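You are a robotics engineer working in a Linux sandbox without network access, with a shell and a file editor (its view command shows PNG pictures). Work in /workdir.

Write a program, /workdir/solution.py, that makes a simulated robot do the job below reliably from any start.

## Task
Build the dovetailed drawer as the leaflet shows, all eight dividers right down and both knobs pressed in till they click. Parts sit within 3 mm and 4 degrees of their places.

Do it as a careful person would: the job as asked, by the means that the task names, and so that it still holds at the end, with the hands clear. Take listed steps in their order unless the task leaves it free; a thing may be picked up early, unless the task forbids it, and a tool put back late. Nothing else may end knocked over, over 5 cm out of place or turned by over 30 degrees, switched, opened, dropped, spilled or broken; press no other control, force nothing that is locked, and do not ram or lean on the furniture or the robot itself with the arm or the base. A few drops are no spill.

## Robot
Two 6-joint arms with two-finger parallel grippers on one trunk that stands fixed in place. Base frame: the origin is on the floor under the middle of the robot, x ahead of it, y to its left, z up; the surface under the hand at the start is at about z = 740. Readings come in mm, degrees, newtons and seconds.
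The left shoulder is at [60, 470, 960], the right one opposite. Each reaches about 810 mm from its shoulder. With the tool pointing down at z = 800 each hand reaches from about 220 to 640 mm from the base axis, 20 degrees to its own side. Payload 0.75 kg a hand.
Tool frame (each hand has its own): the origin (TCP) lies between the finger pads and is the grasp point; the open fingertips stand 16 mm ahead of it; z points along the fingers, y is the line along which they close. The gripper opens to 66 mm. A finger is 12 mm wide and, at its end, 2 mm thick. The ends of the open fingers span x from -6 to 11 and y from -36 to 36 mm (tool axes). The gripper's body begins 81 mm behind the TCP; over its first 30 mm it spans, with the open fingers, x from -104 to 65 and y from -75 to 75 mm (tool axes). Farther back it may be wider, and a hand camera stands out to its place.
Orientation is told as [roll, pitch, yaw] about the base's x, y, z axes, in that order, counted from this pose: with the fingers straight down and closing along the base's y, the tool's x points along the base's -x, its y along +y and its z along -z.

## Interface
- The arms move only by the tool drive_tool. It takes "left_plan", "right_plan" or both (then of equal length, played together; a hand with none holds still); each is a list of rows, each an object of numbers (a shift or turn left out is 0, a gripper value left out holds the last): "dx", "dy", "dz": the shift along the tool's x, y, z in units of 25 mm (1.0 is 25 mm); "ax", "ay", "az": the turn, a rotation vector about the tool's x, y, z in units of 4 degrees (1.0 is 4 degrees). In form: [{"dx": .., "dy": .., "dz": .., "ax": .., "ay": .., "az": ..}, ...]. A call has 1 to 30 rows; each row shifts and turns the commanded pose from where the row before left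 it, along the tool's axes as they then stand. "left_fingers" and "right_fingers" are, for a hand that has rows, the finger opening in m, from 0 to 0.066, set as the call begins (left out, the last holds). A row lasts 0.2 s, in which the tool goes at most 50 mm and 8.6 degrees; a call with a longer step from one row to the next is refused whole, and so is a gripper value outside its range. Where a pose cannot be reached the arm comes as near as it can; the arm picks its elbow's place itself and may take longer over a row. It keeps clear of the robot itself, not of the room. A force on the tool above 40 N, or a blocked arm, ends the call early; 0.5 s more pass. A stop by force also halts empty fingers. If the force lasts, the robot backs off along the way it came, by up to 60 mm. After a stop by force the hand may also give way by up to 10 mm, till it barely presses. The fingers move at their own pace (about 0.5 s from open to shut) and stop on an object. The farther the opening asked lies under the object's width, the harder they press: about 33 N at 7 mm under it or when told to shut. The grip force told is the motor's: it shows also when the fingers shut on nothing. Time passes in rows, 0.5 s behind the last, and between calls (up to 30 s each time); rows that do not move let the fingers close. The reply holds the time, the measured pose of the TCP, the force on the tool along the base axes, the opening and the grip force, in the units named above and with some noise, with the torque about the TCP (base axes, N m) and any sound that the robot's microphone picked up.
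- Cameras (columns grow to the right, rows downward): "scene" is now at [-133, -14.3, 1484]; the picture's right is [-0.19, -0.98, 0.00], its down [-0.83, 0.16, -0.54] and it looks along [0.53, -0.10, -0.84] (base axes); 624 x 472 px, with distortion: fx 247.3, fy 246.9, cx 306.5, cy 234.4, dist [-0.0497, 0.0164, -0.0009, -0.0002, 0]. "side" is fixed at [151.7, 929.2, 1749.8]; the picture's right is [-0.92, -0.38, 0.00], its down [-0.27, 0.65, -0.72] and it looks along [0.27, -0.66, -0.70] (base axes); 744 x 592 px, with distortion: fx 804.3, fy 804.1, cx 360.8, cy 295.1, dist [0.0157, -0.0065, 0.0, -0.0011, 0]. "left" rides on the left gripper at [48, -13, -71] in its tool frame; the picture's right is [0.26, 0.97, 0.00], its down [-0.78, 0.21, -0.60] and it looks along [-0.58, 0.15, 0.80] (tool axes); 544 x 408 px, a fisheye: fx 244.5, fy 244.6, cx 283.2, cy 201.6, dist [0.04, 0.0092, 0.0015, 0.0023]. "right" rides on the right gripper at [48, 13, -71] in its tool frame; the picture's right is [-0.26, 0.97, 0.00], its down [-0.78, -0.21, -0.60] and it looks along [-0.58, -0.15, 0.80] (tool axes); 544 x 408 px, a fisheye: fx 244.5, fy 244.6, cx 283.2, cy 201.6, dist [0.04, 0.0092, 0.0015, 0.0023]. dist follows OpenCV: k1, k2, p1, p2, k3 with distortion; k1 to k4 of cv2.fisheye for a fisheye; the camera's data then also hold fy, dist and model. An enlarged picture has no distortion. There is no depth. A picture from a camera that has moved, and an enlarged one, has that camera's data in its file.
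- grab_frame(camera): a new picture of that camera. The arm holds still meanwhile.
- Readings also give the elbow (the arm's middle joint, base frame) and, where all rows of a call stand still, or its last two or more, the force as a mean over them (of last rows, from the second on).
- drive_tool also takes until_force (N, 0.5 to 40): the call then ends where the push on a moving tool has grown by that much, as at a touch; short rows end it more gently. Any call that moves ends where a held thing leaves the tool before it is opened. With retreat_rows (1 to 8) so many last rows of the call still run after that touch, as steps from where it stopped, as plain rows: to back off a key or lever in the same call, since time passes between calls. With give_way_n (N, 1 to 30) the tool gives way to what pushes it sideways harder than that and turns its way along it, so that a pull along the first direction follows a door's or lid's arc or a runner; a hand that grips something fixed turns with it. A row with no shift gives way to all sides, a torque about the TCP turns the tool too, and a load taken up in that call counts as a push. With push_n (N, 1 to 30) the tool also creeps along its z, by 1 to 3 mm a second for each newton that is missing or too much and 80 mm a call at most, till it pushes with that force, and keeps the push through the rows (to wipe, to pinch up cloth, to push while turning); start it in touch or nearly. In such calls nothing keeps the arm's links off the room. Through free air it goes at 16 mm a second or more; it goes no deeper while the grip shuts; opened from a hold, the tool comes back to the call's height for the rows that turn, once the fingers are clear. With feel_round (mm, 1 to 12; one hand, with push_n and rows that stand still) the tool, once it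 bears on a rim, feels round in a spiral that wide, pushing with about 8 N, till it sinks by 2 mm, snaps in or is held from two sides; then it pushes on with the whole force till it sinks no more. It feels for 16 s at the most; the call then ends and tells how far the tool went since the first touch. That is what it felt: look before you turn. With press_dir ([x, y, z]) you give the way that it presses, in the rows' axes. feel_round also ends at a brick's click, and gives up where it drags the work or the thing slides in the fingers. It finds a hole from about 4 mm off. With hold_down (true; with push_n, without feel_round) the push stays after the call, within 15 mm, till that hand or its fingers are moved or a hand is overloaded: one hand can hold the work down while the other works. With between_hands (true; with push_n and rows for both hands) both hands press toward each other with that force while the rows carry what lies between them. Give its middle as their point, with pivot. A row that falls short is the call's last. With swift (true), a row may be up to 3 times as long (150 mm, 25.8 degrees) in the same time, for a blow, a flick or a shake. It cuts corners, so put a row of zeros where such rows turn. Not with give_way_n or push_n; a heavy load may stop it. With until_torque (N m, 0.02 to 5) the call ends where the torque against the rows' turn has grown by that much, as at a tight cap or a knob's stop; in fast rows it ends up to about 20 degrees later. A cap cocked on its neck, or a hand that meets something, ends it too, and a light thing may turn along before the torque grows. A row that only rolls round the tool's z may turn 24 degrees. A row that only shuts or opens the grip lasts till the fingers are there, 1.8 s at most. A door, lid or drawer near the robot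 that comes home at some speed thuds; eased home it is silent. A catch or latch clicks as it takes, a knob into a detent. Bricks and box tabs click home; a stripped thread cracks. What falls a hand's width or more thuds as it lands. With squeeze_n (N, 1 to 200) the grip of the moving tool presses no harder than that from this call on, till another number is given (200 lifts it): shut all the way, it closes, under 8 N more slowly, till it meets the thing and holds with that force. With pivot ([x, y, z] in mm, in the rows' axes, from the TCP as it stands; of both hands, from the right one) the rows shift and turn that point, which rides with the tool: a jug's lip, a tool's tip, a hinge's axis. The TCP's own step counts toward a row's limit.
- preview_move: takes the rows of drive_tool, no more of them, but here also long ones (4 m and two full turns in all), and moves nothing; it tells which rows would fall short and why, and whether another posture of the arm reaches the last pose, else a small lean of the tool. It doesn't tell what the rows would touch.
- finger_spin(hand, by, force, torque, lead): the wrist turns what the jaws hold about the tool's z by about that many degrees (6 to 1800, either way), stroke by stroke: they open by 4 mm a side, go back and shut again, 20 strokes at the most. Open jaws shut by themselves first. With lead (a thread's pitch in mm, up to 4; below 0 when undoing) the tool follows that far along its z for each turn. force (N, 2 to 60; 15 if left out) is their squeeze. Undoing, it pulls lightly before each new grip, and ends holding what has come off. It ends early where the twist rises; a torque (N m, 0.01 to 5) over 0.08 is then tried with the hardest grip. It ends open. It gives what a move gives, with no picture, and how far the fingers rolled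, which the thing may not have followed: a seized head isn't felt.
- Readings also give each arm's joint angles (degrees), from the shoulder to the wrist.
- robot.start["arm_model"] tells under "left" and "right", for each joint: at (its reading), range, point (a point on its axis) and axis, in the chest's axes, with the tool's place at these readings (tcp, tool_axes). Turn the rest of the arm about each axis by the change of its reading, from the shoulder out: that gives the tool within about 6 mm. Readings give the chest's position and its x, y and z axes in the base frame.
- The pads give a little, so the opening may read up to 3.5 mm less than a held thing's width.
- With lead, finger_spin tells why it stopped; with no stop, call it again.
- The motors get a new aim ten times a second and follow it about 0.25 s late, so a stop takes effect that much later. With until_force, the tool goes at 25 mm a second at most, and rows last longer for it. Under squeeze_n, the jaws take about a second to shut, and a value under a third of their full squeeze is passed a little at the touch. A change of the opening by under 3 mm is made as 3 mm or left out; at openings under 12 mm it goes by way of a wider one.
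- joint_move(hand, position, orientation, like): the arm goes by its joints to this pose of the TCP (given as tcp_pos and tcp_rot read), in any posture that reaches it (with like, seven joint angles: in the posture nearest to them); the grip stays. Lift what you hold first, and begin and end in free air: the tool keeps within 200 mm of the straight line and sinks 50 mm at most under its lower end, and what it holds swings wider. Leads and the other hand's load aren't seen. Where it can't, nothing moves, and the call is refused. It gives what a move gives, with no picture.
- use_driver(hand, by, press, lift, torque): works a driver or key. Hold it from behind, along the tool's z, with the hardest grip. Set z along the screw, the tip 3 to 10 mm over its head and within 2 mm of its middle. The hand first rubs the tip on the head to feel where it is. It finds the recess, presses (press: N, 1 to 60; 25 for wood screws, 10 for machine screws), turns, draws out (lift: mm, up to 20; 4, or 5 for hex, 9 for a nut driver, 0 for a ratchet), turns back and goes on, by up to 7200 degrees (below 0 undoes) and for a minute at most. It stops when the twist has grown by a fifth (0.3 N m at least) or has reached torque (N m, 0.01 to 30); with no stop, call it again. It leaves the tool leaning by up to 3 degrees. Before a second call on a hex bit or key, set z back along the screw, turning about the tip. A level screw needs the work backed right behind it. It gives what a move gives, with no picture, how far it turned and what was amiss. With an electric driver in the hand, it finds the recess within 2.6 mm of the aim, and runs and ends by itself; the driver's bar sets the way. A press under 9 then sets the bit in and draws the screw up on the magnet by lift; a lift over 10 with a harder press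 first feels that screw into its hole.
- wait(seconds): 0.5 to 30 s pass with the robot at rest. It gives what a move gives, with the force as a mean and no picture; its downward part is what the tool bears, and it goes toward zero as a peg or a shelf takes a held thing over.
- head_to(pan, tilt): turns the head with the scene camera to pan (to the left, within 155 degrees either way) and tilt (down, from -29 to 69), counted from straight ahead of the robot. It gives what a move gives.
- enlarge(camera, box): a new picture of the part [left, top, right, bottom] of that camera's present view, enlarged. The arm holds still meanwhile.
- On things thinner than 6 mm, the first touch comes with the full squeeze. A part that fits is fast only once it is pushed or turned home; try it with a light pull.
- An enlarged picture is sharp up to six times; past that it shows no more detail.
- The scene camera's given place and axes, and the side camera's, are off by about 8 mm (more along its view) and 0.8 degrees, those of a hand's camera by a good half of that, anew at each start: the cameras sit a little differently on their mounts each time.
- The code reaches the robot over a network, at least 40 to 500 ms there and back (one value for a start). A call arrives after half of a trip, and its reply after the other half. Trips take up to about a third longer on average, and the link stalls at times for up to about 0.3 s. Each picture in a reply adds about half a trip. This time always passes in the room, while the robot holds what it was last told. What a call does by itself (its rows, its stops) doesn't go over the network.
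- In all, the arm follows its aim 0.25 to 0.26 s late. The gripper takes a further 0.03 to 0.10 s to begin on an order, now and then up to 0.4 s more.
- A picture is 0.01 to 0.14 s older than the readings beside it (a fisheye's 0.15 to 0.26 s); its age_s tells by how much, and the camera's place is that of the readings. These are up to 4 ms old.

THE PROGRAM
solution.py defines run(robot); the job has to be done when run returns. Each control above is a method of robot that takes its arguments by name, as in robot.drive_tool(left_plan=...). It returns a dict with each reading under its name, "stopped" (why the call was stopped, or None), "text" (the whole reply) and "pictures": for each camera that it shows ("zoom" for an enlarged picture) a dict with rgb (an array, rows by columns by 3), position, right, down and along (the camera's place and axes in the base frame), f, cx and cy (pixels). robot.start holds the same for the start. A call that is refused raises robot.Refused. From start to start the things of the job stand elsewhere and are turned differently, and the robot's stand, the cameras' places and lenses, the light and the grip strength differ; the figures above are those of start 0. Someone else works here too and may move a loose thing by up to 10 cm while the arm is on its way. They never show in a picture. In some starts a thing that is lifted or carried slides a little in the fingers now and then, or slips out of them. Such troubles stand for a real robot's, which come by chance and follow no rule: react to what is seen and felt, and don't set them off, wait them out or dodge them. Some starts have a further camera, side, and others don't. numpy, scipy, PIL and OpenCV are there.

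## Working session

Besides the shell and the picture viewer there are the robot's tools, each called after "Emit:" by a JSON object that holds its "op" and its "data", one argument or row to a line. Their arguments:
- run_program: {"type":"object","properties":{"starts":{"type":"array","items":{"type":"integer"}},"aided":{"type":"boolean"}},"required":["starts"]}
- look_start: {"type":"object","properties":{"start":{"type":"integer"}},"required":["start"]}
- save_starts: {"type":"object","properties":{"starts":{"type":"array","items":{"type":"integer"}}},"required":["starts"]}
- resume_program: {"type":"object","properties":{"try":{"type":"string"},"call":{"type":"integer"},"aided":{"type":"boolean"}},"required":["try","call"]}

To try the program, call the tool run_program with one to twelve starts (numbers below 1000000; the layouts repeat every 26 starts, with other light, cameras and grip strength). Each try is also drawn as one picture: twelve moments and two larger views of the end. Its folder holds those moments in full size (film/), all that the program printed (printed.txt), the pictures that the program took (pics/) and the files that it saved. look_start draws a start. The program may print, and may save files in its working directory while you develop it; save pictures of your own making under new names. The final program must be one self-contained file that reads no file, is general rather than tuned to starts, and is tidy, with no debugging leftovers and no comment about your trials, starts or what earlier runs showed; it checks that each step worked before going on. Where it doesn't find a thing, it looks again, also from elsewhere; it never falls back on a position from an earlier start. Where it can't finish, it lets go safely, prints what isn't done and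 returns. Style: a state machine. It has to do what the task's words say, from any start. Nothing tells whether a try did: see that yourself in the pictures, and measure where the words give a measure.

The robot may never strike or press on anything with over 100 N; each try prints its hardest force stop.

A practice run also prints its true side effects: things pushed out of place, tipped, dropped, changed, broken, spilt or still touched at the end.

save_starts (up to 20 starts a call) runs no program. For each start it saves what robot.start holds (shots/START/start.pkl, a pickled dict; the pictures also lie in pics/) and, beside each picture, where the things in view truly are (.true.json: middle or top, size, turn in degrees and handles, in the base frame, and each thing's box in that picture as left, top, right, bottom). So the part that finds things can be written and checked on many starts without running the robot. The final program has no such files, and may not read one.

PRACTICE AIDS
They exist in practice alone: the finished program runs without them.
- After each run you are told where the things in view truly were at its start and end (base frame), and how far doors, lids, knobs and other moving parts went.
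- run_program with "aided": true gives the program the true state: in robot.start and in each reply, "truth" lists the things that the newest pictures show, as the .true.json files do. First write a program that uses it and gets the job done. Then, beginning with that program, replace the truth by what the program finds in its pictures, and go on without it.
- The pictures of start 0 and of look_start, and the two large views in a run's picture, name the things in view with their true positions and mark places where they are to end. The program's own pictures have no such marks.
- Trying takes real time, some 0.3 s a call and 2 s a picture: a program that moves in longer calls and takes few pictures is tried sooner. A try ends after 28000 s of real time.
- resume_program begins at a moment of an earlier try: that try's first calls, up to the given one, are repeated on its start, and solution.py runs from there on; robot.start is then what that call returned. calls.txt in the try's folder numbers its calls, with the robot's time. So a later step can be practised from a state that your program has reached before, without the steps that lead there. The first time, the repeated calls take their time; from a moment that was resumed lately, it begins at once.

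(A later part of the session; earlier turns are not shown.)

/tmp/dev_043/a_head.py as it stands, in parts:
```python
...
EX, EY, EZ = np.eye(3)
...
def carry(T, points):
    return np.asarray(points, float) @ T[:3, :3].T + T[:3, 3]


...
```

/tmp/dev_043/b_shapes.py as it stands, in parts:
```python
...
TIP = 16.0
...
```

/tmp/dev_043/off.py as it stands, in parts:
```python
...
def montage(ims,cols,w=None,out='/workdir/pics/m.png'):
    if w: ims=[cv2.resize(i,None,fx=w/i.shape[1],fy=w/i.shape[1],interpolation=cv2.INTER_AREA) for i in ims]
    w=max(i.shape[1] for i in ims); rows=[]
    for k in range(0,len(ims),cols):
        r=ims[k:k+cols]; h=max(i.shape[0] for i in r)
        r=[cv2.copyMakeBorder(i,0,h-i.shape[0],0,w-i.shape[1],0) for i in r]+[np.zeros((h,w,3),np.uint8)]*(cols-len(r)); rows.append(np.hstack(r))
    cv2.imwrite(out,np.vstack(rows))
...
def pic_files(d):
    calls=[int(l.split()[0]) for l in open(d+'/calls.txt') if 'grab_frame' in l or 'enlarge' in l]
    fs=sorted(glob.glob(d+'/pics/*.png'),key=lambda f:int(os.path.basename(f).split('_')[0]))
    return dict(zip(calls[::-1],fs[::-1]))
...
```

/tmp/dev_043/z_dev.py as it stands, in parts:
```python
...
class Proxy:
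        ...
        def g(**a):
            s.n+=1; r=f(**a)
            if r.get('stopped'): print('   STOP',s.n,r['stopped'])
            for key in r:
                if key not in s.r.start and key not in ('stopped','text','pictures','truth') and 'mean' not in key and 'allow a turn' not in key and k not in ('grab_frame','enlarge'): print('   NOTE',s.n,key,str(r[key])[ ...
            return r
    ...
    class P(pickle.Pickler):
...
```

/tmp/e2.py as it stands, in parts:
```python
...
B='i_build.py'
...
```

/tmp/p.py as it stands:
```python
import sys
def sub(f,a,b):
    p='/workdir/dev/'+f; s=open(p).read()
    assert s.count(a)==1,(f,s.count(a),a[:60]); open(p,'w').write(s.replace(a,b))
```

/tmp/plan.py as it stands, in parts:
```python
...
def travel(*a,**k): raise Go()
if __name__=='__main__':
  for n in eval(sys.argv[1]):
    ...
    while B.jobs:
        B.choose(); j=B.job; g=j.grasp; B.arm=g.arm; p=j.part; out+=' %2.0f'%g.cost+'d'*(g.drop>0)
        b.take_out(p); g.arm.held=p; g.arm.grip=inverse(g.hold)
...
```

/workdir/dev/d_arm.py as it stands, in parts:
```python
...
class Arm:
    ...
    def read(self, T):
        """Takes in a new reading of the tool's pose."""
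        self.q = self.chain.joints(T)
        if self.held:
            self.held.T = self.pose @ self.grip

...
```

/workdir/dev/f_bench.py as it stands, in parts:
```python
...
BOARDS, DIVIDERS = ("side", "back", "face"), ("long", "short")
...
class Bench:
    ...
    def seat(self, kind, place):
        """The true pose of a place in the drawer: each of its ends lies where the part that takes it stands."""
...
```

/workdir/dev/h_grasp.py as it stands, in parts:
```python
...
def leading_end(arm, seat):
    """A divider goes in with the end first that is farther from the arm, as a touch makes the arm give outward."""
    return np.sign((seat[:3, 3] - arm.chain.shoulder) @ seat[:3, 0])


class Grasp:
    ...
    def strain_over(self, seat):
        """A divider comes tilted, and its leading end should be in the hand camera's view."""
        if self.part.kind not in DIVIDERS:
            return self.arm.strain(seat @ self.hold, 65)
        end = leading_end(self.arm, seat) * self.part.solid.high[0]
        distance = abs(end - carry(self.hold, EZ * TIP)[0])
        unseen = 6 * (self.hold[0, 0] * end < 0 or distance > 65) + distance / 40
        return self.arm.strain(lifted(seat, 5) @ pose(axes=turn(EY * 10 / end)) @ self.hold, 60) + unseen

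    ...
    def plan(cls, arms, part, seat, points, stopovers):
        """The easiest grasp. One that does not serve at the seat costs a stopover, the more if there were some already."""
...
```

```bash
cd /workdir; for d in runs/043_start*; do awk -v d=$(basename $d) '/grasp (left|right)/{g=$0} /ends/{e3=e2;e2=e1;e1=$0} /stands on the rim/{print d, NR, $1,$2,$3, g; print e3; print e2; print e1}' $d/log.txt; done | cut -c1-150; sed -n 316,352p runs/043_start54/log.txt | cut -c1-150
```

```text
043_start54 316 long divider 1:   grasp left tilt -25 at 20 open 20/20 cost 11.7 drop 0 top True
     ends [ -0.8   2.9 -18.4  -4.1   5.0  21.3]
     ends [  4.1   0.4   3.6   3.1  -2.0 -18.3]
     ends [  3.9  -1.7   3.3   3.1  -6.6 -17.2]
043_start55 330 long divider 1:   grasp left tilt -20 at 20 open 20/24 cost 11.2 drop 0 top True
     ends [  0.1   2.3 -11.2  -1.4   3.5  14.8]
     ends [  2.7  -0.4  -1.5   2.3  -3.6 -15.1]
     ends [  3.3  -0.6  -0.3   2.6  -3.8 -17.9]
043_start56 334 long divider 1:   grasp left tilt -20 at 20 open 20/24 cost 11.5 drop 0 top True
     ends [  0.0   1.7 -14.1  -1.8   2.7  15.8]
     ends [  2.9  -4.0  -0.0   2.5  -5.4 -13.1]
     ends [  2.7  -2.4  -1.6   1.9  -4.8 -21.2]
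043_start56 662 short divider 3:   grasp right tilt -10 at -23 open 24/20 cost 5.4 drop 0 top True
     ends [ 1.9 -0.1 -8.4  0.8  0.6 10.3]
     ends [ 1.4 -0.0 -6.0  1.4 -3.1 -6.4]
     ends [ 1.4 -0.7 -5.5  1.5 -5.2 -5.7]
043_start56 789 short divider 5:   grasp right tilt -5 at -23 open 28/20 cost 1.8 drop 0 top True
     ends [ 1.5 -0.3 -6.6  0.3  1.4 12.3]
     ends [ 1.6 -0.3 -3.2  1.6 -3.6 -4.1]
     ends [ 1.0 -0.3 -3.5  1.0 -1.2 -0.9]
043_start56 824 short divider 5:   grasp right tilt -5 at -23 open 28/20 cost 1.8 drop 0 top True
     ends [ 2.1  0.2 -7.2  1.0  1.1 11.5]
     ends [ 1.4  0.3 -4.0  1.5 -3.6 -5.3]
     ends [ 0.3 -0.3 -4.5  0.3 -1.3 -2.4]
043_start58 408 long divider 2:   grasp left tilt -20 at -59 open 20/24 cost 2.7 drop 0 top True
     ends [-0.0 -0.4 -9.1 -0.8 -2.4  9.4]
     ends [ 0.5  0.6 -2.9  0.5 -1.4  0.2]
     ends [  0.1  -0.3 -14.6  -0.4  -7.0   1.4]
043_start61 645 short divider 4:   grasp right tilt -10 at -23 open 24/20 cost 4.0 drop 0 top True
     ends [  1.1  -0.6 -10.1  -0.1  -0.0   9.4]
     ends [ 1.3 -0.3 -3.6  1.4 -3.8 -4.3]
     ends [ 0.8 -0.5 -4.4  0.8 -0.9 -2.9]
long divider 1: one end stands on the rim
[325] recover long divider 1 t=615 real=703
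  move 326 l 5 miss [ 1.6  0.8  0.5  0.1  0.0 -0.1] F [-0.0  2.0 -6.0] w 5.1  off [-5.6 -5.2 79.7 -0.9  5.0 -1.4]
[327] bring long divider 1 t=619 real=706
  move 328 l 5 miss [-1.2  0.5  0.3 -0.2  0.2  0.0] F [-8.0 20.0 -0.0] w 5.1  off [ 1.3 -0.2 69.3  0.2 -0.2  0.0]
  look 328 corr [-0.3 -0.1  0.4  0.0 -0.0 -0.0] sup 0.65 0.80 part 0.58/172 pl 0.41 foc 0.72 grip [ 0.1 -0.0 -0.4 -0.1 -0.3  0.0]  off [ 1.8  0.0 69.9
     ends [-2.0  0.2 24.0 -2.0  0.0 25.9]
[330] start_divider long divider 1 t=621 real=710
  move 331 l 4 miss [ 0.1 -1.0  0.9 -0.3 -0.2 -0.2] F [-6.0 16.0  0.0] w 5.1  off [12.7  1.2 62.5  0.3 -4.4 -0.2]
  look 331 corr [ 0.1 -0.0  0.1  0.1  0.1 -0.0] sup 0.69 0.81 part 0.61/180 pl 0.46 foc 0.75 grip [-0.0 -0.0  0.1  0.0 -0.3  0.0]  off [12.9  1.2 62.3
     ends [-13.9   1.6   7.6 -14.7   0.8  27.1]
  move 334 l 10 miss [-0.2  0.4 -0.3  0.3 -0.0 -0.1] F [-9.0 21.0  0.0] w 5.1  off [ 5.9 -2.9 47.3 -0.9 -4.6 -0.1]
  move 335 l 6 miss [-1.5 -0.0  0.5  0.2  0.0  0.0] F [-10.0  22.0   0.0] w 5.1  off [ 1.7 -2.4 48.0 -0.8 -4.7  0.0]
  move 336 l 6 miss [ 0.8  0.4  0.4  0.2 -0.0  0.1] F [-10.0  21.0   1.0] w 5.1  off [-1.2  2.3 47.9  0.6 -4.6  0.1]
  move 337 l 2 miss [ 0.9  0.5  0.3  0.1 -0.1  0.5] F [-5.0 13.0  2.0] w 5.1  off [-1.4  3.0 47.9  0.9 -4.5  0.4]
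  move 338 l 3 miss [ 0.2  0.5 -2.0  0.0  0.2  0.0] F [-5.0 12.0  0.0] w 5.1  off [-0.5  0.6 45.4  0.3 -4.9  0.0]
  look 338 corr [-0.0 -0.8 -0.0 -0.1 -0.0 -0.0] sup 0.64 0.79 part 0.61/183 pl 0.40 foc 0.72 grip [ 0.1  0.0 -0.3  0.2 -3.3  0.0]  off [ 1.6  1.3 44.2
     ends [ -0.3   1.3 -17.4  -2.7   1.4  15.9]
[340] level_divider long divider 1 t=634 real=731
  move 341 l 21 miss [-0.0  0.7 -0.2  0.2  0.3 -0.0] F [  9.0 -23.0  -3.0] w 5.1  off [ 0.0  0.5 44.2  0.4 -3.5  0.5]
  move 342 l 9 miss [ 0.9  0.0  1.9 -0.2  0.2  0.4] F [  7.0 -17.0  -4.0] w 5.1  off [-1.1 -1.4 44.8 -0.4 -2.6 -0.2]
  move 343 l 9 miss [ 1.1  0.9  0.5  0.0 -0.0  0.0] F [  9.0 -21.0  -4.0] w 5.1  off [-1.3  0.3 42.1  0.6 -1.7  0.6]
  move 344 l 9 miss [ 0.4 -0.9  3.6 -0.2  0.1  0.2] F [ 4.0 -7.0 -4.0] w 5.1  off [-0.8 -0.4 43.6 -0.4 -1.1 -0.4]
  move 345 l 9 miss [ 1.0 -0.2  2.8 -0.1 -0.1  0.1] F [  7.0 -18.0  -3.0] w 5.1  off [-1.6  1.4 41.3  0.7 -0.2  0.7]
  move 346 l 8 miss [-1.3 -0.6 -0.9  0.1  0.1  0.2] F [-4.0 11.0  4.0] w 5.1  off [ 0.7 -0.8 35.1 -0.8 -0.1 -0.4]
  look 346 corr [-0.3  0.4  0.1  0.2  0.1  0.1] sup 0.62 0.72 part 0.56/171 pl 0.35 foc 0.69 grip [-0.4  0.0  0.2  0.0 -0.5 -0.1]  off [ 1.5 -0.9 34.5
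     ends [ -1.4  -0.5 -12.0  -1.4  -1.0  -9.1]
[348] lower_divider long divider 1 t=652 real=752
  move 349 l 4 miss [-0.7 -0.6  2.5  0.3  0.2  0.2] F [-1.0  0.0  6.0] w 5.1  off [ 0.7  0.4 22.4 -0.3 -0.2  0.2]
  move 350 l 4 miss [ 0.4 -1.7 12.2 -0.2 -0.4  0.3] F [-2.0  0.0 13.0] w 5.1  off [-0.9  1.7 20.4  0.2  0.4  0.3]
  move 351 l 1 miss [ 0.9 -1.3 11.7 -0.4 -0.5  0.1] F [-8.0 20.0 12.0] w 5.1  off [-1.4  2.9 19.9  0.4  0.5  0.1]
  move 352 l 1 miss [ 0.4 -4.1 10.2 -1.0 -0.6 -0.1] F [  6.0 -21.0  -1.0] w 5.1  off [-1.2  3.1 18.5  0.9  0.7 -0.1]
  move 353 l 1 miss [ 2.5 -2.6  9.9 -0.8 -0.5  0.1] F [-4.0 11.0  7.0] w 5.1  off [-1.1  2.8 18.2  0.7  0.6  0.1]
  move 354 l 1 miss [-0.3 -3.0  9.2 -0.4  0.0 -0.0] F [-9.0 22.0  9.0] w 5.1  off [-2.1  3.3 17.2  0.4  0.0 -0.0]
  move 355 l 1 miss [ 1.4 -3.2  8.4 -0.8 -0.3  0.1] F [  7.0 -19.0  -0.0] w 5.1  off [-2.0  3.4 16.6  0.7  0.4  0.1]
long divider 1: it sticks on the way down
[355] recover long divider 1 t=661 real=765
```

```bash
cd /workdir; sed -n 284,315p runs/043_start54/log.txt | cut -c1-175; sed -n 352,368p runs/043_start54/log.txt | cut -c1-175; grep -h "reach long divider 1" -A1 runs/04[23]_start*/log.txt | grep grasp | sort | uniq -c | sort -k1,1nr | head -30; ls runs/043_start54/L_03[0-4]*
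```

```text
  look 295 corr [-0.5 -0.2 -0.4 -0.0  0.2 -0.0] sup 0.49 part 0.58/174 pl 0.51 foc 0.60 grip [ 1.1  0.1 -1.4  0.1  0.2 -0.0]  off [ 37.4 297.6  69.5  -0.2   0.5 178.0] 2s
[296] bring long divider 1 t=553 real=637
  move 297 l 15 miss [ 1.7 -0.9  0.4 -0.1  0.1  0.1] F [-6.0 17.0 -0.0] w 5.1  off [-1.8  0.7 69.3  0.1 -0.0  0.1]
  look 297 corr [-0.8 -0.1  1.2 -0.1 -0.1  0.1] sup 0.60 0.80 part 0.60/174 pl 0.50 foc 0.67 grip [-0.1  0.1  0.4 -0.1  0.1  0.0]  off [-2.1  1.8 70.3  0.2  0.2  0.0] 2s
     ends [  2.2   1.8  25.7   2.2   2.0  24.9]
[299] start_divider long divider 1 t=558 real=643
  move 300 l 4 miss [ 0.7 -0.0  0.1 -0.4  0.2  0.2] F [-6.0 14.0  1.0] w 5.1  off [12.4  0.1 61.5  0.4 -4.8  0.2]
  look 300 corr [-0.5 -0.5  0.1 -0.0 -0.0 -0.1] sup 0.64 0.80 part 0.57/179 pl 0.42 foc 0.72 grip [ 0.0  0.0  0.0 -0.0  0.0  0.0]  off [12.8  0.7 61.6  0.4 -4.7  0.1] 4s
     ends [-13.7   0.5   6.9 -14.5   1.1  26.3]
  move 303 l 10 miss [ 0.4  0.3  0.6 -0.1 -0.0 -0.2] F [-8.0 18.0  1.0] w 5.1  off [ 5.3 -2.7 48.1 -0.6 -4.6 -0.2]
  move 304 l 6 miss [-1.9 -1.0  0.8 -0.2  0.1 -0.1] F [-9.0 20.0  2.0] w 5.1  off [ 2.0 -1.1 48.2 -0.4 -4.7 -0.1]
  move 305 l 5 miss [ 0.4 -2.0  0.4 -0.4  0.1  0.3] F [-2.0  1.0  3.0] w 5.1  off [-1.0  3.6 47.9  0.8 -4.7  0.2]
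  move 306 l 1 miss [ 0.5 -2.0  0.2 -0.5  0.1  0.4] F [-6.0  8.0  2.0] w 5.1  off [-1.1  4.1 47.7  1.0 -4.7  0.4]
  look 306 corr [-0.1 -0.1  0.3  0.1  0.0 -0.0] sup 0.66 0.80 part 0.53/176 pl 0.34 foc 0.73 grip [ 0.4 -0.0 -0.5  0.3 -5.0 -0.0]  off [ 2.2  3.9 46.5  0.6 -9.7  0.4] 3s
     ends [ -0.8   2.9 -18.4  -4.1   5.0  21.3]
[308] level_divider long divider 1 t=569 real=660
  move 309 l 29 miss [ 1.5  0.9  1.1  0.1 -0.2 -0.1] F [  6.0 -17.0  -4.0] w 5.1  off [-1.8  0.2 45.8  0.6 -2.9  0.5]
  move 310 l 9 miss [ 1.0 -1.3  2.7 -0.2 -0.3 -0.3] F [  4.0 -11.0  -4.0] w 5.1  off [-1.6  0.2 45.8 -0.5 -2.1 -0.9]
  move 311 l 9 miss [ 2.1 -1.0  4.1 -0.3 -0.1 -0.3] F [  7.0 -18.0  -3.0] w 5.1  off [-2.7  2.3 45.7  1.0 -1.6  0.3]
  move 312 l 9 miss [ 1.9 -0.8  4.0 -0.5 -0.1  0.2] F [  5.0 -11.0  -4.0] w 5.1  off [-2.5 -0.5 44.1 -0.3 -0.8 -0.4]
  move 313 l 9 miss [ 1.5 -1.4  5.4 -0.3  0.0 -0.4] F [ 2.0 -5.0 -3.0] w 5.1  off [-2.1  2.9 44.0  1.1 -0.2  0.2]
  move 314 l 9 miss [ 0.9 -0.1 -0.3 -0.1  0.1  0.0] F [ 1.0 -3.0  2.0] w 5.1  off [-1.4 -1.3 35.7 -0.6 -0.1 -0.6]
  look 314 corr [ 0.1 -0.5 -0.0  0.0 -0.0 -0.1] sup 0.67 0.74 part 0.62/182 pl 0.50 foc 0.71 grip [-0.6  0.0  0.7 -0.1  5.4  0.0]  off [-4.3 -0.9 37.7 -0.5  5.4 -0.6] 3s
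     ends [  4.1   0.4   3.6   3.1  -2.0 -18.3]
  move 318 l 39 miss [ 1.8  0.3  0.2 -0.1 -0.4 -0.2] F [-8.0 19.0  1.0] w 5.1  off [-2.4  1.4 45.0  1.0 -2.7  0.6]
  move 319 l 11 miss [ 2.3  2.1  1.2 -0.0 -0.0  0.1] F [ 1.0 -0.0 -5.0] w 5.1  off [-2.4 -4.2 44.3 -0.8 -2.4 -0.8]
  move 320 l 12 miss [ 2.4  1.5  0.4 -0.1 -0.4 -0.6] F [  5.0 -12.0  -3.0] w 5.1  off [-2.9  0.4 42.1  1.0 -1.3  0.3]
  move 321 l 12 miss [ 1.4  0.9  1.9 -0.3 -0.3  0.1] F [  7.0 -20.0  -3.0] w 5.1  off [-1.9 -2.7 42.1 -0.7 -0.7 -0.8]
  move 322 l 12 miss [ 2.7  1.4  1.4 -0.2 -0.4 -0.4] F [  7.0 -17.0  -4.0] w 5.1  off [-3.3  0.4 40.1  1.1  0.1  0.4]
  move 323 l 12 miss [ 2.0  2.8 -0.0  0.1 -0.4 -0.2] F [-3.0  7.0  2.0] w 5.1  off [-2.4 -4.9 36.2 -1.1  0.4 -1.0]
  look 323 corr [-0.1 -0.3 -0.1  0.0  0.1 -0.0] sup 0.63 0.71 part 0.56/164 pl 0.48 foc 0.68 grip [-1.0 -0.0  0.1 -0.2  4.7 -0.0]  off [-4.1 -4.3 38.0 -0.8  5.0 -1.2] 3s
     ends [  3.9  -1.7   3.3   3.1  -6.6 -17.2]
[355] recover long divider 1 t=661 real=765
  move 356 l 7 miss [ -6.0   8.1 -43.4   3.9   2.1   0.2] F [ 10.0 -30.0 -20.0] w 5.1  off [ 6.4 -6.3 25.3 -2.9 -2.1  0.3]
[357] bring long divider 1 t=664 real=769
   STOP 358 stopped in row 3 (left hand): the force on the tool passed its limit at 40 N (the readings are from after the stop); the commanded pose is now the measured one
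   NOTE 358 stops so far 1, the hardest at 40 N
   NOTE 358 stopped in row 3 (left hand) the force on the tool passed its limit at 40 N (the readings are from after the stop); the commanded pose is now the measured one
  move 358 l 5 miss [ -5.0   5.1 -43.1   3.0   2.1   0.4] F [-2.0  8.0 -4.0] w 5.1  off [ 6.9 -6.3 24.8 -2.8 -2.4  0.4]
long divider 1: the left arm was stopped: stopped in row 3 (left hand): the force on the tool passed its limit at 40 N (the readings are from after the stop); the commanded po
[358] recover long divider 1 t=665 real=770
   STOP 359 stopped in row 6 (left hand): the arm was blocked; the commanded pose is now the measured one
   NOTE 359 stops so far 2, the hardest at 40 N
   NOTE 359 stopped in row 6 (left hand) the arm was blocked; the commanded pose is now the measured one
  move 359 l 5 miss [ -4.2   5.2 -37.4   2.7   1.1   0.2] F [-1.0  2.0 -1.0] w 5.1  off [ 12.5 -12.7  36.0  -5.4  -3.8   0.6]
long divider 1: the left arm was stopped: stopped in row 6 (left hand): the arm was blocked; the commanded pose is now the measured one
[359] recover long divider 1 t=667 real=773
   NOTE 360 stops so far 2, the hardest at 40 N
  move 360 l 5 miss [-0.4 -3.4 14.3 -1.6 -0.8 -0.5] F [ 0.0  1.0 -7.0] w 4.8  off [12.0 -8.1 91.6 -3.9 -2.8  0.1]
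      1   grasp left tilt -10 at -59 open 24/24 cost 2.2 drop 0 top True
      1   grasp left tilt -20 at 20 open 20/24 cost 11.2 drop 0 top True
      1   grasp left tilt -20 at 20 open 20/24 cost 11.5 drop 0 top True
      1   grasp left tilt -25 at -59 open 20/20 cost 4.3 drop 0 top True
      1   grasp left tilt -25 at -59 open 20/20 cost 4.4 drop 0 top True
      1   grasp left tilt -25 at -59 open 20/20 cost 5.1 drop 0 top True
      1   grasp left tilt -25 at 20 open 20/20 cost 11.7 drop 0 top True
      1   grasp left tilt -25 at 20 open 20/20 cost 11.8 drop 0 top True
      1   grasp left tilt 20 at -59 open 24/24 cost 12.2 drop 0 top True
      1   grasp left tilt 20 at 59 open 20/24 cost 2.9
runs/043_start54/L_0300.jpg
runs/043_start54/L_0306.jpg
runs/043_start54/L_0314.jpg
runs/043_start54/L_0323.jpg
runs/043_start54/L_0328.jpg
runs/043_start54/L_0331.jpg
runs/043_start54/L_0338.jpg
runs/043_start54/L_0346.jpg
```

```bash
cd /workdir; python - <<'E'
exec(open('/tmp/p.py').read())
sub('h_grasp.py','unseen = 6 * (self.hold[0, 0] * end < 0 or distance > 65) + distance / 40','unseen = 6 * (self.hold[0, 0] * end < 0) + 18 * (distance > 65) + distance / 40')
s=open('/tmp/plan.py').read()
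s=s.replace("out+=' %2.0f'%g.cost+'d'*(g.drop>0)","out+=' %2.0f'%g.cost+'d'*(g.drop>0)+tag(B,g)")
s=s.replace("if __name__","""def tag(B,g):
    if g.part.kind not in DIVIDERS: return ''
    end=leading_end(g.arm,B.seat@g.flip)*g.part.solid.high[0]
    return 'F'*int(abs(end-carry(g.hold,EZ*TIP)[0])>65)+'u'*int(g.hold[0,0]*end<0)
if __name__""")
open('/tmp/plan.py','w').write(s)
E
(python /tmp/plan.py "range(0,26,2)" > /tmp/pa.txt &  python /tmp/plan.py "range(1,26,2)" > /tmp/pb.txt; wait); sort -n /tmp/pa.txt /tmp/pb.txt
```

```text
Still running in the background as job /tmp/bash_jobs.1000/c94ce529d9f6 (pid 9873).
```

```bash
sort -n /tmp/pa.txt /tmp/pb.txt; cat /tmp/bash_jobs.1000/c94ce529d9f6/stderr | tail -5
```

```text
 0 drags 2 cost  0.0 site 383  -17  -0 |  4  1  0  0  3  3 19u  4  3 13d  7  3  2  2 41s
 1 drags 2 cost  0.7 site 381   10   4 |  2  0  0  0  0  0  5  3  2 14d 12u  5  3  2 50s
 2 drags 1 cost  0.1 site 383  -24  -2 |  2  0  0  0  5  7 24F  5  3 12u  4  3  2  2 40s
 3 drags 4 cost  0.0 site 383  -15   1 |  3  0  0  0  0  0 17u  4  2 13d  8  3  2  2 48s
 4 drags 1 cost  0.0 site 383  -14  -0 |  3  0  0  1  0  0 15u  4  2 13d  8  3  2  2 45s
 5 drags 4 cost  0.0 site 383  -14  -1 |  2  0  0  0  0  0 15u  4  2 13d  8  3  2  2 45s
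 6 drags 2 cost  0.9 site 381   14   4 |  2  1  1  1  5  9  5  3  2 15d 13d  8  3  2 47s
 7 drags 1 cost  0.6 site 382   12   3 |  4  0  0  0  0  0  5  3  2 15d 13u  8  3  2 53s
 8 drags 2 cost  0.1 site 383   -7  -2 |  2  1  0  0  0  0 14u  4  2 13d  8  4  3  2 45s
 9 drags 1 cost  0.9 site 383   15   4 |  4  6  0  0  2  2  5  3  2 15d 13d  8  3  2 46s
10 drags 1 cost  0.3 site 380  -19   3 |  3  1  0  0  2  5 25F  4  2 13d  5  3  2  2 47s
11 drags 1 cost  0.6 site 383   17  -1 |  2  1  0  0  1  3  4  3  2 14d 13d  8  4  3 51s
12 drags 1 cost  0.2 site 384  -32  -2 |  2  0  0  0  3  4 25F  5  3  9  4  3  2  2 48s
13 drags 1 cost  2.6 site 378  -37  -9 |  1  0  1  0  1  1 25F  5  3  5  3  2  2  3 41s
14 drags 2 cost  0.1 site 382   -0   1 |  3  0  0  1  3  4 12u  3  2 14d  9  4  3  2 42s
15 drags 1 cost  1.8 site 381   29   5 |  1  2  0  0  3  3  4  2  2 17d 14d 10  4  3 48s
16 drags 1 cost  0.4 site 383  -34  -3 |  2  1  1  0  2  3 25F  7  5  8  4  2  2  2 39s
17 drags 3 cost  0.1 site 383  -26  -2 |  2  1  0  0  1  1 24F  5  3 12u  4  3  2  2 50s
18 drags 2 cost  0.0 site 383  -16   1 |  3  1  0  0  1  3 19u  5  3 13d  8  3  2  2 45s
19 drags 1 cost  5.2 site 379   73   7 |  1 37(stop 317 -49 180)  0  2  0  1  0  2  2  2 35(stop 280 -127 90) 15d 18d 14d 13d  8 65s
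20 drags 2 cost  0.0 site 383  -15   1 |  3  1  0  0  3  3 19u  4  2 13d  8  3  2  2 45s
21 drags 2 cost  0.8 site 383   23   1 |  4  0  0  0  4  6  4  2  2 16d 13d  8  4  3 47s
22 drags 1 cost  0.3 site 383    1   2 |  3  0  0  0  1  2 12u  3  2 14d 12  4  3  2 48s
23 drags 1 cost  0.0 site 384  -16   0 |  4  0  0  0  0  1 17u  4  2 13d  8  3  2  2 57s
24 drags 2 cost  3.2 site 384   65   1 |  1  1  0  3 30  5  2  2  2 26du 15d 14d 13d  8 59s
25 drags 1 cost  1.4 site 378   21  -4 |  3  0  0  0  0  0  4  2  2 14d 12u  8  4  3 54s
```

```bash
cd /workdir; cat dev/c_vision.py
```

```text
# ---------------------------------------------------------------- pictures

class Frame:
    """A pose that a fit may move, such as a camera's; pictures taken from one place share it."""

    def __init__(self, T):
        self.T = T


def camera_pose(picture):
    axes = np.array([picture["right"], picture["down"], picture["along"]]).T
    return pose(picture["position"], Rotation.from_matrix(axes).as_matrix())


class View:
    """One picture with its lens. Screens are bodies that may hide things, but are not looked for."""

    def __init__(self, picture, camera, screens=()):
        self.camera, self.screens = camera, list(screens)
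        self.rgb = cv2.GaussianBlur(picture["rgb"].astype(np.float32), (0, 0), 0.6)
        self.height, self.width = self.rgb.shape[:2]
        self.focal = np.array([picture["f"], picture.get("fy", picture["f"])])
        self.centre = np.array([picture["cx"], picture["cy"]]) + PIXEL_SHIFT
        self.model, self.dist = picture.get("model"), picture.get("dist")
        self.chamfer, self.unexplained = None, 1

    def pixels(self, points):
        """Columns and rows of base-frame points; far outside the picture for what the lens can't see."""
        x, y, z = carry(inverse(self.camera.T), points).T
        k = self.dist
        if self.model == "fisheye":
            radius = np.hypot(x, y) + 1e-9
            angle = np.arctan2(radius, z)
            seen = angle < 66 * DEG
            scale = angle * np.polyval([k[3], k[2], k[1], k[0], 1], angle ** 2) / radius
            x, y = x * scale, y * scale
        else:
            seen = np.hypot(x, y) < 2.5 * z
            x, y = x / np.where(seen, z, 1e3), y / np.where(seen, z, 1e3)
            if self.model == "radial":
                r2 = x * x + y * y
                gain = np.polyval([k[4], k[1], k[0], 1], r2)
                x, y = (x * gain + 2 * k[2] * x * y + k[3] * (r2 + 2 * x * x),
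                        y * gain + k[2] * (r2 + 2 * y * y) + 2 * k[3] * x * y)
        return np.where(seen[:, None], np.c_[x, y] * self.focal + self.centre, -1e4)

    def slopes(self, points):
        """How the pixels move with the points: n x 2 x 3."""
        here = self.pixels(points)
        return np.stack([self.pixels(points + 0.01 * e) - here for e in np.eye(3)], axis=2).clip(-1, 1) * 100

    def inside(self, uv, margin=0):
        return ((uv >= margin) & (uv < np.array([self.width, self.height]) - 1 - margin)).all(-1)

    def colours(self, uv):
        """The picture at pixels given as rows x columns x 2."""
        uv = uv.astype(np.float32)
        return cv2.remap(self.rgb, uv[..., 0], uv[..., 1], cv2.INTER_LINEAR, borderMode=cv2.BORDER_REPLICATE)

    def overlook(self, bodies):
        """From now on, searches pass over the edges of these bodies."""
        self.chamfer, self.unexplained = None, np.ones(self.rgb.shape[:2], np.uint8)
        for body in bodies:
            for u, v in Edges(self, body, bodies, 1).origin.round().astype(int).tolist():
                cv2.circle(self.unexplained, (u, v), 2, 0, -1)

    def edge_distances(self):
        """Pixels to the nearest edge, by its sort (outline, lit crease) and by the way that it faces."""
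        if self.chamfer is None:
            smooth = cv2.GaussianBlur(self.rgb, (0, 0), 0.7)
            maps = []
            for feature, least in ((woodness(smooth), 0.03), (np.log(smooth.sum(2) + 60), 0.025)):
                gx, gy = (cv2.Sobel(feature, cv2.CV_32F, i, 1 - i) * 125 for i in (1, 0))
                found = cv2.Canny(gx.astype(np.int16), gy.astype(np.int16), least * 700, least * 1000, L2gradient=True)
                found = found * self.unexplained > 0
                facing = np.arctan2(-gy[found], -gx[found])
                for k in range(FACINGS):
                    blank = np.ones(found.shape, np.uint8)
                    blank[found] = np.abs(wrap(facing - k * 2 * np.pi / FACINGS)) > 22 * DEG
                    distance = cv2.distanceTransform(blank, cv2.DIST_L2, 3)
                    distance[[0, -1]] = distance[:, [0, -1]] = 255
                    maps.append(np.minimum(distance, 255).astype(np.uint8))
            self.chamfer = np.array(maps)
        return self.chamfer

    def hits(self, bodies, points, grow=0.0):
        eye = self.camera.T[:3, 3]
        out = np.full(len(points), np.inf)
        for body in bodies:
            back = inverse(body.T)
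            out = np.minimum(out, body.solid.first_hit(carry(back, eye), carry(back, points), grow))
        return out


PIXEL_SHIFT = -0.5
FACINGS = 16


def woodness(rgb):
    """Higher on every wood, pale or dark, than on the grey table and the robot."""
    rgb = rgb + 15
    return np.log(rgb[..., 0] / rgb[..., 2]) + 0.3 * np.log(rgb.sum(-1))


class Edges:
    """The points of a body's edges that a view should show, and the edges that it shows near them."""

    OUTLINE, LIT, OTHER = range(3)

    def __init__(self, view, body, others, spacing):
        self.view, self.body = view, body
        solid, axes, eye = body.solid, body.T[:3, :3], view.camera.T[:3, 3]
        sight = unit(carry(inverse(body.T), eye) - solid.point)
        facing1, facing2 = (sight * solid.normal1).sum(1), (sight * solid.normal2).sum(1)
        bend = (solid.normal1 * solid.normal2).sum(1)
        outline = np.minimum(facing1, facing2) < 0
        crease = ((bend < 0.85) | (bend > 0.9999)) & (body.kind != "finger")
        keep = (np.maximum(facing1, facing2) > 0) & (outline | crease)
        points = carry(body.T, solid.point)
        uv = view.pixels(points)
        step = view.pixels(points + solid.along @ axes.T * 0.01) - uv
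        length = np.linalg.norm(step, axis=1) * 100 * solid.STEP
        index = np.flatnonzero(keep & view.inside(uv, 4) & (solid.rank * spacing < length) & (length < 100))
        bodies = [body] + [b for b in others if b is not body]
        reach = np.linalg.norm(points[index] - eye, axis=1)
        index = index[(view.hits(bodies, points[index], -0.1) > 1 - 0.5 / reach)
                      & (view.hits(view.screens, points[index]) > 1)]

        # The normal points away from the face that is seen (of an outline) or lit (of a crease).
        up1, up2 = solid.normal1[index] @ axes[2], solid.normal2[index] @ axes[2]
        outline = outline[index]
        first = np.where(outline, facing1[index] > facing2[index], up1 >= up2)
        into = np.where(first[:, None], solid.into1[index], solid.into2[index]) @ axes.T
        points, slopes = points[index], view.slopes(points[index])
        normal = unit(step[index][:, ::-1] * (1, -1))
        normal *= -np.sign(np.einsum("ni,nij,nj->n", normal, slopes, into) + 1e-9)[:, None]
        across = np.einsum("ni,nij->nj", normal, slopes)
        beyond = points + across * 3 / ((across ** 2).sum(1, keepdims=True) + 1e-9)
        clear = np.isinf(view.hits(bodies, beyond))
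        lit = ~outline & ((np.abs(up1 - up2) > 0.5) | (bend[index] > 0.9999))
        self.sort = np.where(outline & clear, self.OUTLINE, np.where(lit, self.LIT, self.OTHER))
        self.local, self.normal, self.origin = solid.point[index], normal, uv[index]
        self.scale, self.facing = np.linalg.norm(across, axis=1), unit(across)

    def __len__(self):
        return len(self.local)

    def points(self):
        return carry(self.body.T, self.local)

    def search(self, radius):
        """Finds the four clearest edges across each point, within so many pixels."""
        steps = np.arange(-radius - 2, radius + 3)
        line = self.origin[:, None] + steps[:, None] * self.normal[:, None]
        tangent = self.normal[:, None, ::-1] * (1, -1)
        rgb = sum(self.view.colours(line + k * tangent) for k in (-1.5, 0, 1.5)) / 3
        change = rgb[:, :-2] - rgb[:, 2:]
        size = np.linalg.norm(change, axis=2)
        level = np.linalg.norm(rgb[:, 1:-1], axis=2) + 60
        light = rgb.sum(2)
        wood = -light if self.body.kind == "finger" else woodness(rgb)
        agree = np.select([self.sort[:, None] == self.OUTLINE, self.sort[:, None] == self.LIT],
                          [wood[:, :-4] > wood[:, 4:], light[:, :-4] > light[:, 4:]], True)
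        before, here, after = size[:, :-2], size[:, 1:-1], size[:, 2:]
        contrast = here / level[:, 1:-1]
        strength = contrast ** 2 / (contrast ** 2 + 0.08 ** 2) * np.where(agree, 1, 0.1)
        strength *= (here >= before) & (here > after) & self.view.inside(line[:, 2:-2], 1)
        offset = steps[2:-2] + 0.5 * (before - after) / (before - 2 * here + after - 1e-6)
        best = np.argsort(-strength, axis=1)[:, :4]
        self.strength = np.take_along_axis(strength, best, 1)
        self.offset = np.where(self.strength > 0, np.take_along_axis(offset, best, 1), 1e3)

    def misses(self):
        """Pixels from each point to each of the edges found across it."""
        return self.offset - ((self.view.pixels(self.points()) - self.origin) * self.normal).sum(1)[:, None]

    def support(self, tolerance=1.0):
        """From 0 to 1 for each point: how well the picture bears it out."""
        width = np.maximum(tolerance, 0.25 * self.scale)[:, None]
        return (self.strength * np.exp(-0.5 * (self.misses() / width) ** 2)).max(1)


def leeway(shift=0.0, turn_deg=0.0):
    """Freedoms along and about three axes, each column as long as its likely size."""
    sizes = np.r_[np.ones(3) * shift, np.ones(3) * turn_deg * DEG]
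    return np.diag(sizes)[:, sizes > 0]


class Fit:
    """Moves bodies and cameras, within given freedoms, till the bodies' edges lie on the pictures' edges."""

    def __init__(self, views, bodies, others=()):
        self.views, self.bodies = list(views), list(bodies)
        self.everything = self.bodies + [b for b in others if b not in self.bodies]
        self.groups, self.home, self.edges, self.frames = [], {}, [], []
        self.value, self.covariance = np.zeros(0), np.zeros((0, 0))

    def free(self, members, frame, freedoms):
        """Lets the members move together in the frame's axes; gives the place of the new unknowns."""
        columns = slice(len(self.value), len(self.value) + freedoms.shape[1])
        self.groups.append((list(members), frame.copy(), freedoms, columns))
        self.value = np.r_[self.value, np.zeros(freedoms.shape[1])]
        for member in members:
            self.home.setdefault(member, member.T)
        return columns

    def slide(self, members, shift, yaw_deg):
        """Lets the members move together on the table."""
        T = self.home.get(members[0], members[0].T)
        frame = flat(*T[:3, 3], yaw_of(T))
        return self.free(members, frame, leeway(np.r_[np.ones(2) * shift, 0], np.array([0, 0, yaw_deg])))

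    def apply(self, value):
        """Groups that were named first carry those named later."""
        self.value, self.frames = value, []
        moved = {member: np.eye(4) for member in self.home}
        for members, frame, freedoms, columns in self.groups:
            twist = freedoms @ value[columns]
            motion = frame @ pose(twist[:3], turn(twist[3:])) @ inverse(frame)
            self.frames.append(moved[members[0]] @ frame @ pose(twist[:3]))
            for member in members:
                moved[member] = moved[member] @ motion
        for member, motion in moved.items():
            member.T = motion @ self.home[member]

    def undo(self):
        self.apply(np.zeros(len(self.value)))

    def motion(self, points, body, camera=None):
        """How points of the body move against the camera with each freedom: n x 3 x freedoms."""
        out = np.zeros((len(points), 3, len(self.value)))
        for (members, _, freedoms, columns), frame in zip(self.groups, self.frames):
            sign = (body in members) - (camera in members)
            if sign:
                shifts, spins = frame[:3, :3] @ freedoms[:3], frame[:3, :3] @ freedoms[3:]
                swing = np.cross(spins.T, (points - frame[:3, 3])[:, None]).transpose(0, 2, 1)
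                out[:, :, columns] = sign * (shifts + swing)
        return out

    def gather(self, spacing):
        self.apply(self.value)
        found = [Edges(view, body, self.everything, spacing) for view in self.views for body in self.bodies]
        self.edges = [e for e in found if len(e)]
        return bool(self.edges)

    def pixel_motion(self, edges):
        points = edges.points()
        return edges.view.slopes(points) @ self.motion(points, edges.body, edges.view.camera)

    def seek(self, count=3000, tolerances=(10, 6, 4, 2.5), first=None):
        """A coarse search over the whole of the freedoms (or of the first ones), by a swarm of guesses."""
        if not self.gather(9):
            return self
        tables, stiffness = [], 0
        stride = 1 + sum(len(e) for e in self.edges) // 700
        for edges in self.edges:
            use = np.flatnonzero(edges.sort != Edges.OTHER)[::stride]
            layer = np.round(np.arctan2(edges.normal[use, 1], edges.normal[use, 0]) / (2 * np.pi) * FACINGS)
            J = self.pixel_motion(edges)[use, :, :first].astype(np.float32)
            if edges.body.kind == "finger":
                layer = (layer + FACINGS / 2) % FACINGS + FACINGS
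            else:
                layer = layer % FACINGS + FACINGS * edges.sort[use]
            tables.append((edges.view, layer.astype(int), edges.origin[use], J))
            across = np.einsum("ni,nij->nj", edges.normal[use], J)
            stiffness = stiffness + across.T @ across
        total = max(1, sum(len(table[1]) for table in tables))
        dice, start = np.random.default_rng(0), self.value[:first]
        swarm = dice.normal(size=(count, len(start))) * dice.uniform(0.3, 1.5, (count, 1))
        swarm[0] = start
        for tolerance in tolerances:
            score = -0.003 * (swarm ** 2).sum(1) * total
            step = (swarm - start).astype(np.float32).T
            for view, layer, origin, J in tables:
                u = (origin[:, :1] + 0.5 + J[:, 0] @ step).clip(0, view.width - 1).astype(int)
                v = (origin[:, 1:] + 0.5 + J[:, 1] @ step).clip(0, view.height - 1).astype(int)
                worth = np.maximum(0, 1 - np.arange(256, dtype=np.float32) / tolerance)
                score += worth[view.edge_distances()[layer[:, None], v, u]].sum(0)
            best = swarm[np.argsort(-score)[:40]]
            spread = np.linalg.inv(2 * np.eye(len(start)) + stiffness / total / (0.4 * tolerance) ** 2)
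            noise = dice.normal(size=(count // 3, len(start))) @ np.linalg.cholesky(spread).T
            swarm = np.vstack([best, best[np.arange(len(noise)) % len(best)] + noise * dice.uniform(0.2, 1, (len(noise), 1))])
        self.apply(np.r_[swarm[0], self.value[len(start):]])
        return self

    def refine(self, widths=(6, 3, 1.5, 0.8)):
        """Pulls each point to the edges near it, with a reach (in pixels) that narrows step by step."""
        self.covariance = np.eye(len(self.value))
        for stage, width in enumerate(widths):
            if stage in (0, len(widths) - 2):
                if not self.gather(5):
                    return self
                for edges in self.edges:
                    edges.search(int(2.5 * width + 3))
            rows = [np.einsum("ni,nij->nj", e.normal, self.pixel_motion(e)) for e in self.edges]
            for _ in range(5):
                normal, pull = np.eye(len(self.value)), -self.value
                for edges, J in zip(self.edges, rows):
                    reach = np.maximum(width, 0.2 * edges.scale)
                    miss = edges.misses()
                    odds = edges.strength * np.exp(-0.5 * (miss / reach[:, None]) ** 2)
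                    odds /= odds.sum(1, keepdims=True) + 0.15
                    trust = np.where(edges.sort == Edges.OTHER, 0.15, 0.3) / reach ** 2
                    normal += (J.T * (trust * odds.sum(1))) @ J
                    pull += J.T @ (trust * (odds * miss).sum(1))
                self.apply(self.value + np.linalg.solve(normal, pull))
            self.covariance = np.linalg.inv(normal)
        return self

    def solve(self, first=None, bias=0.0):
        """Refines both from the start and from a search, and keeps the better; the bias favours the first."""
        results = []
        for search in (False, True):
            self.undo()
            fit = self.seek(first=first).refine() if search else self.refine((3, 2, 1.2, 0.8))
            results.append((fit.support()[0] - 0.001 * self.value @ self.value - bias * search,
                            self.value, self.edges, self.covariance))
        _, value, self.edges, self.covariance = max(results, key=lambda result: result[0])
        self.apply(value)
        return self

    def support(self, bodies=None, view=None):
        """The share of the expected edge points that the pictures bear out, and their number."""
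        parts = [e.support() for e in self.edges if (bodies is None or e.body in bodies) and view in (None, e.view)]
        scores = np.concatenate(parts) if parts else np.zeros(0)
        return scores.sum() / max(len(scores), 1), len(scores)

    def placed(self, bodies):
        """The support of the edges that fix the bodies' place along the first of them, or across it: the lesser."""
        parts = [e for e in self.edges if e.body in bodies]
        if not parts:
            return 0.6
        weights = (np.vstack([e.facing for e in parts]) @ bodies[0].T[:3, :2]) ** 2
        return ((np.concatenate([e.support() for e in parts]) @ weights + 3) / (weights.sum(0) + 5)).min()
```

```bash
cd /workdir; cat > /tmp/t1.py <<'E'
exec(open('/workdir/dev/off.py').read())
d='runs/043_start54'; P=pic_files(d); ims=[]
for n in (338,346):
    for k in (n+1,n+2):
        im=cv2.imread(P[k]); ims.append(im)
montage(ims,2,780)
E
python /tmp/t1.py
```

```text
(no output)
```

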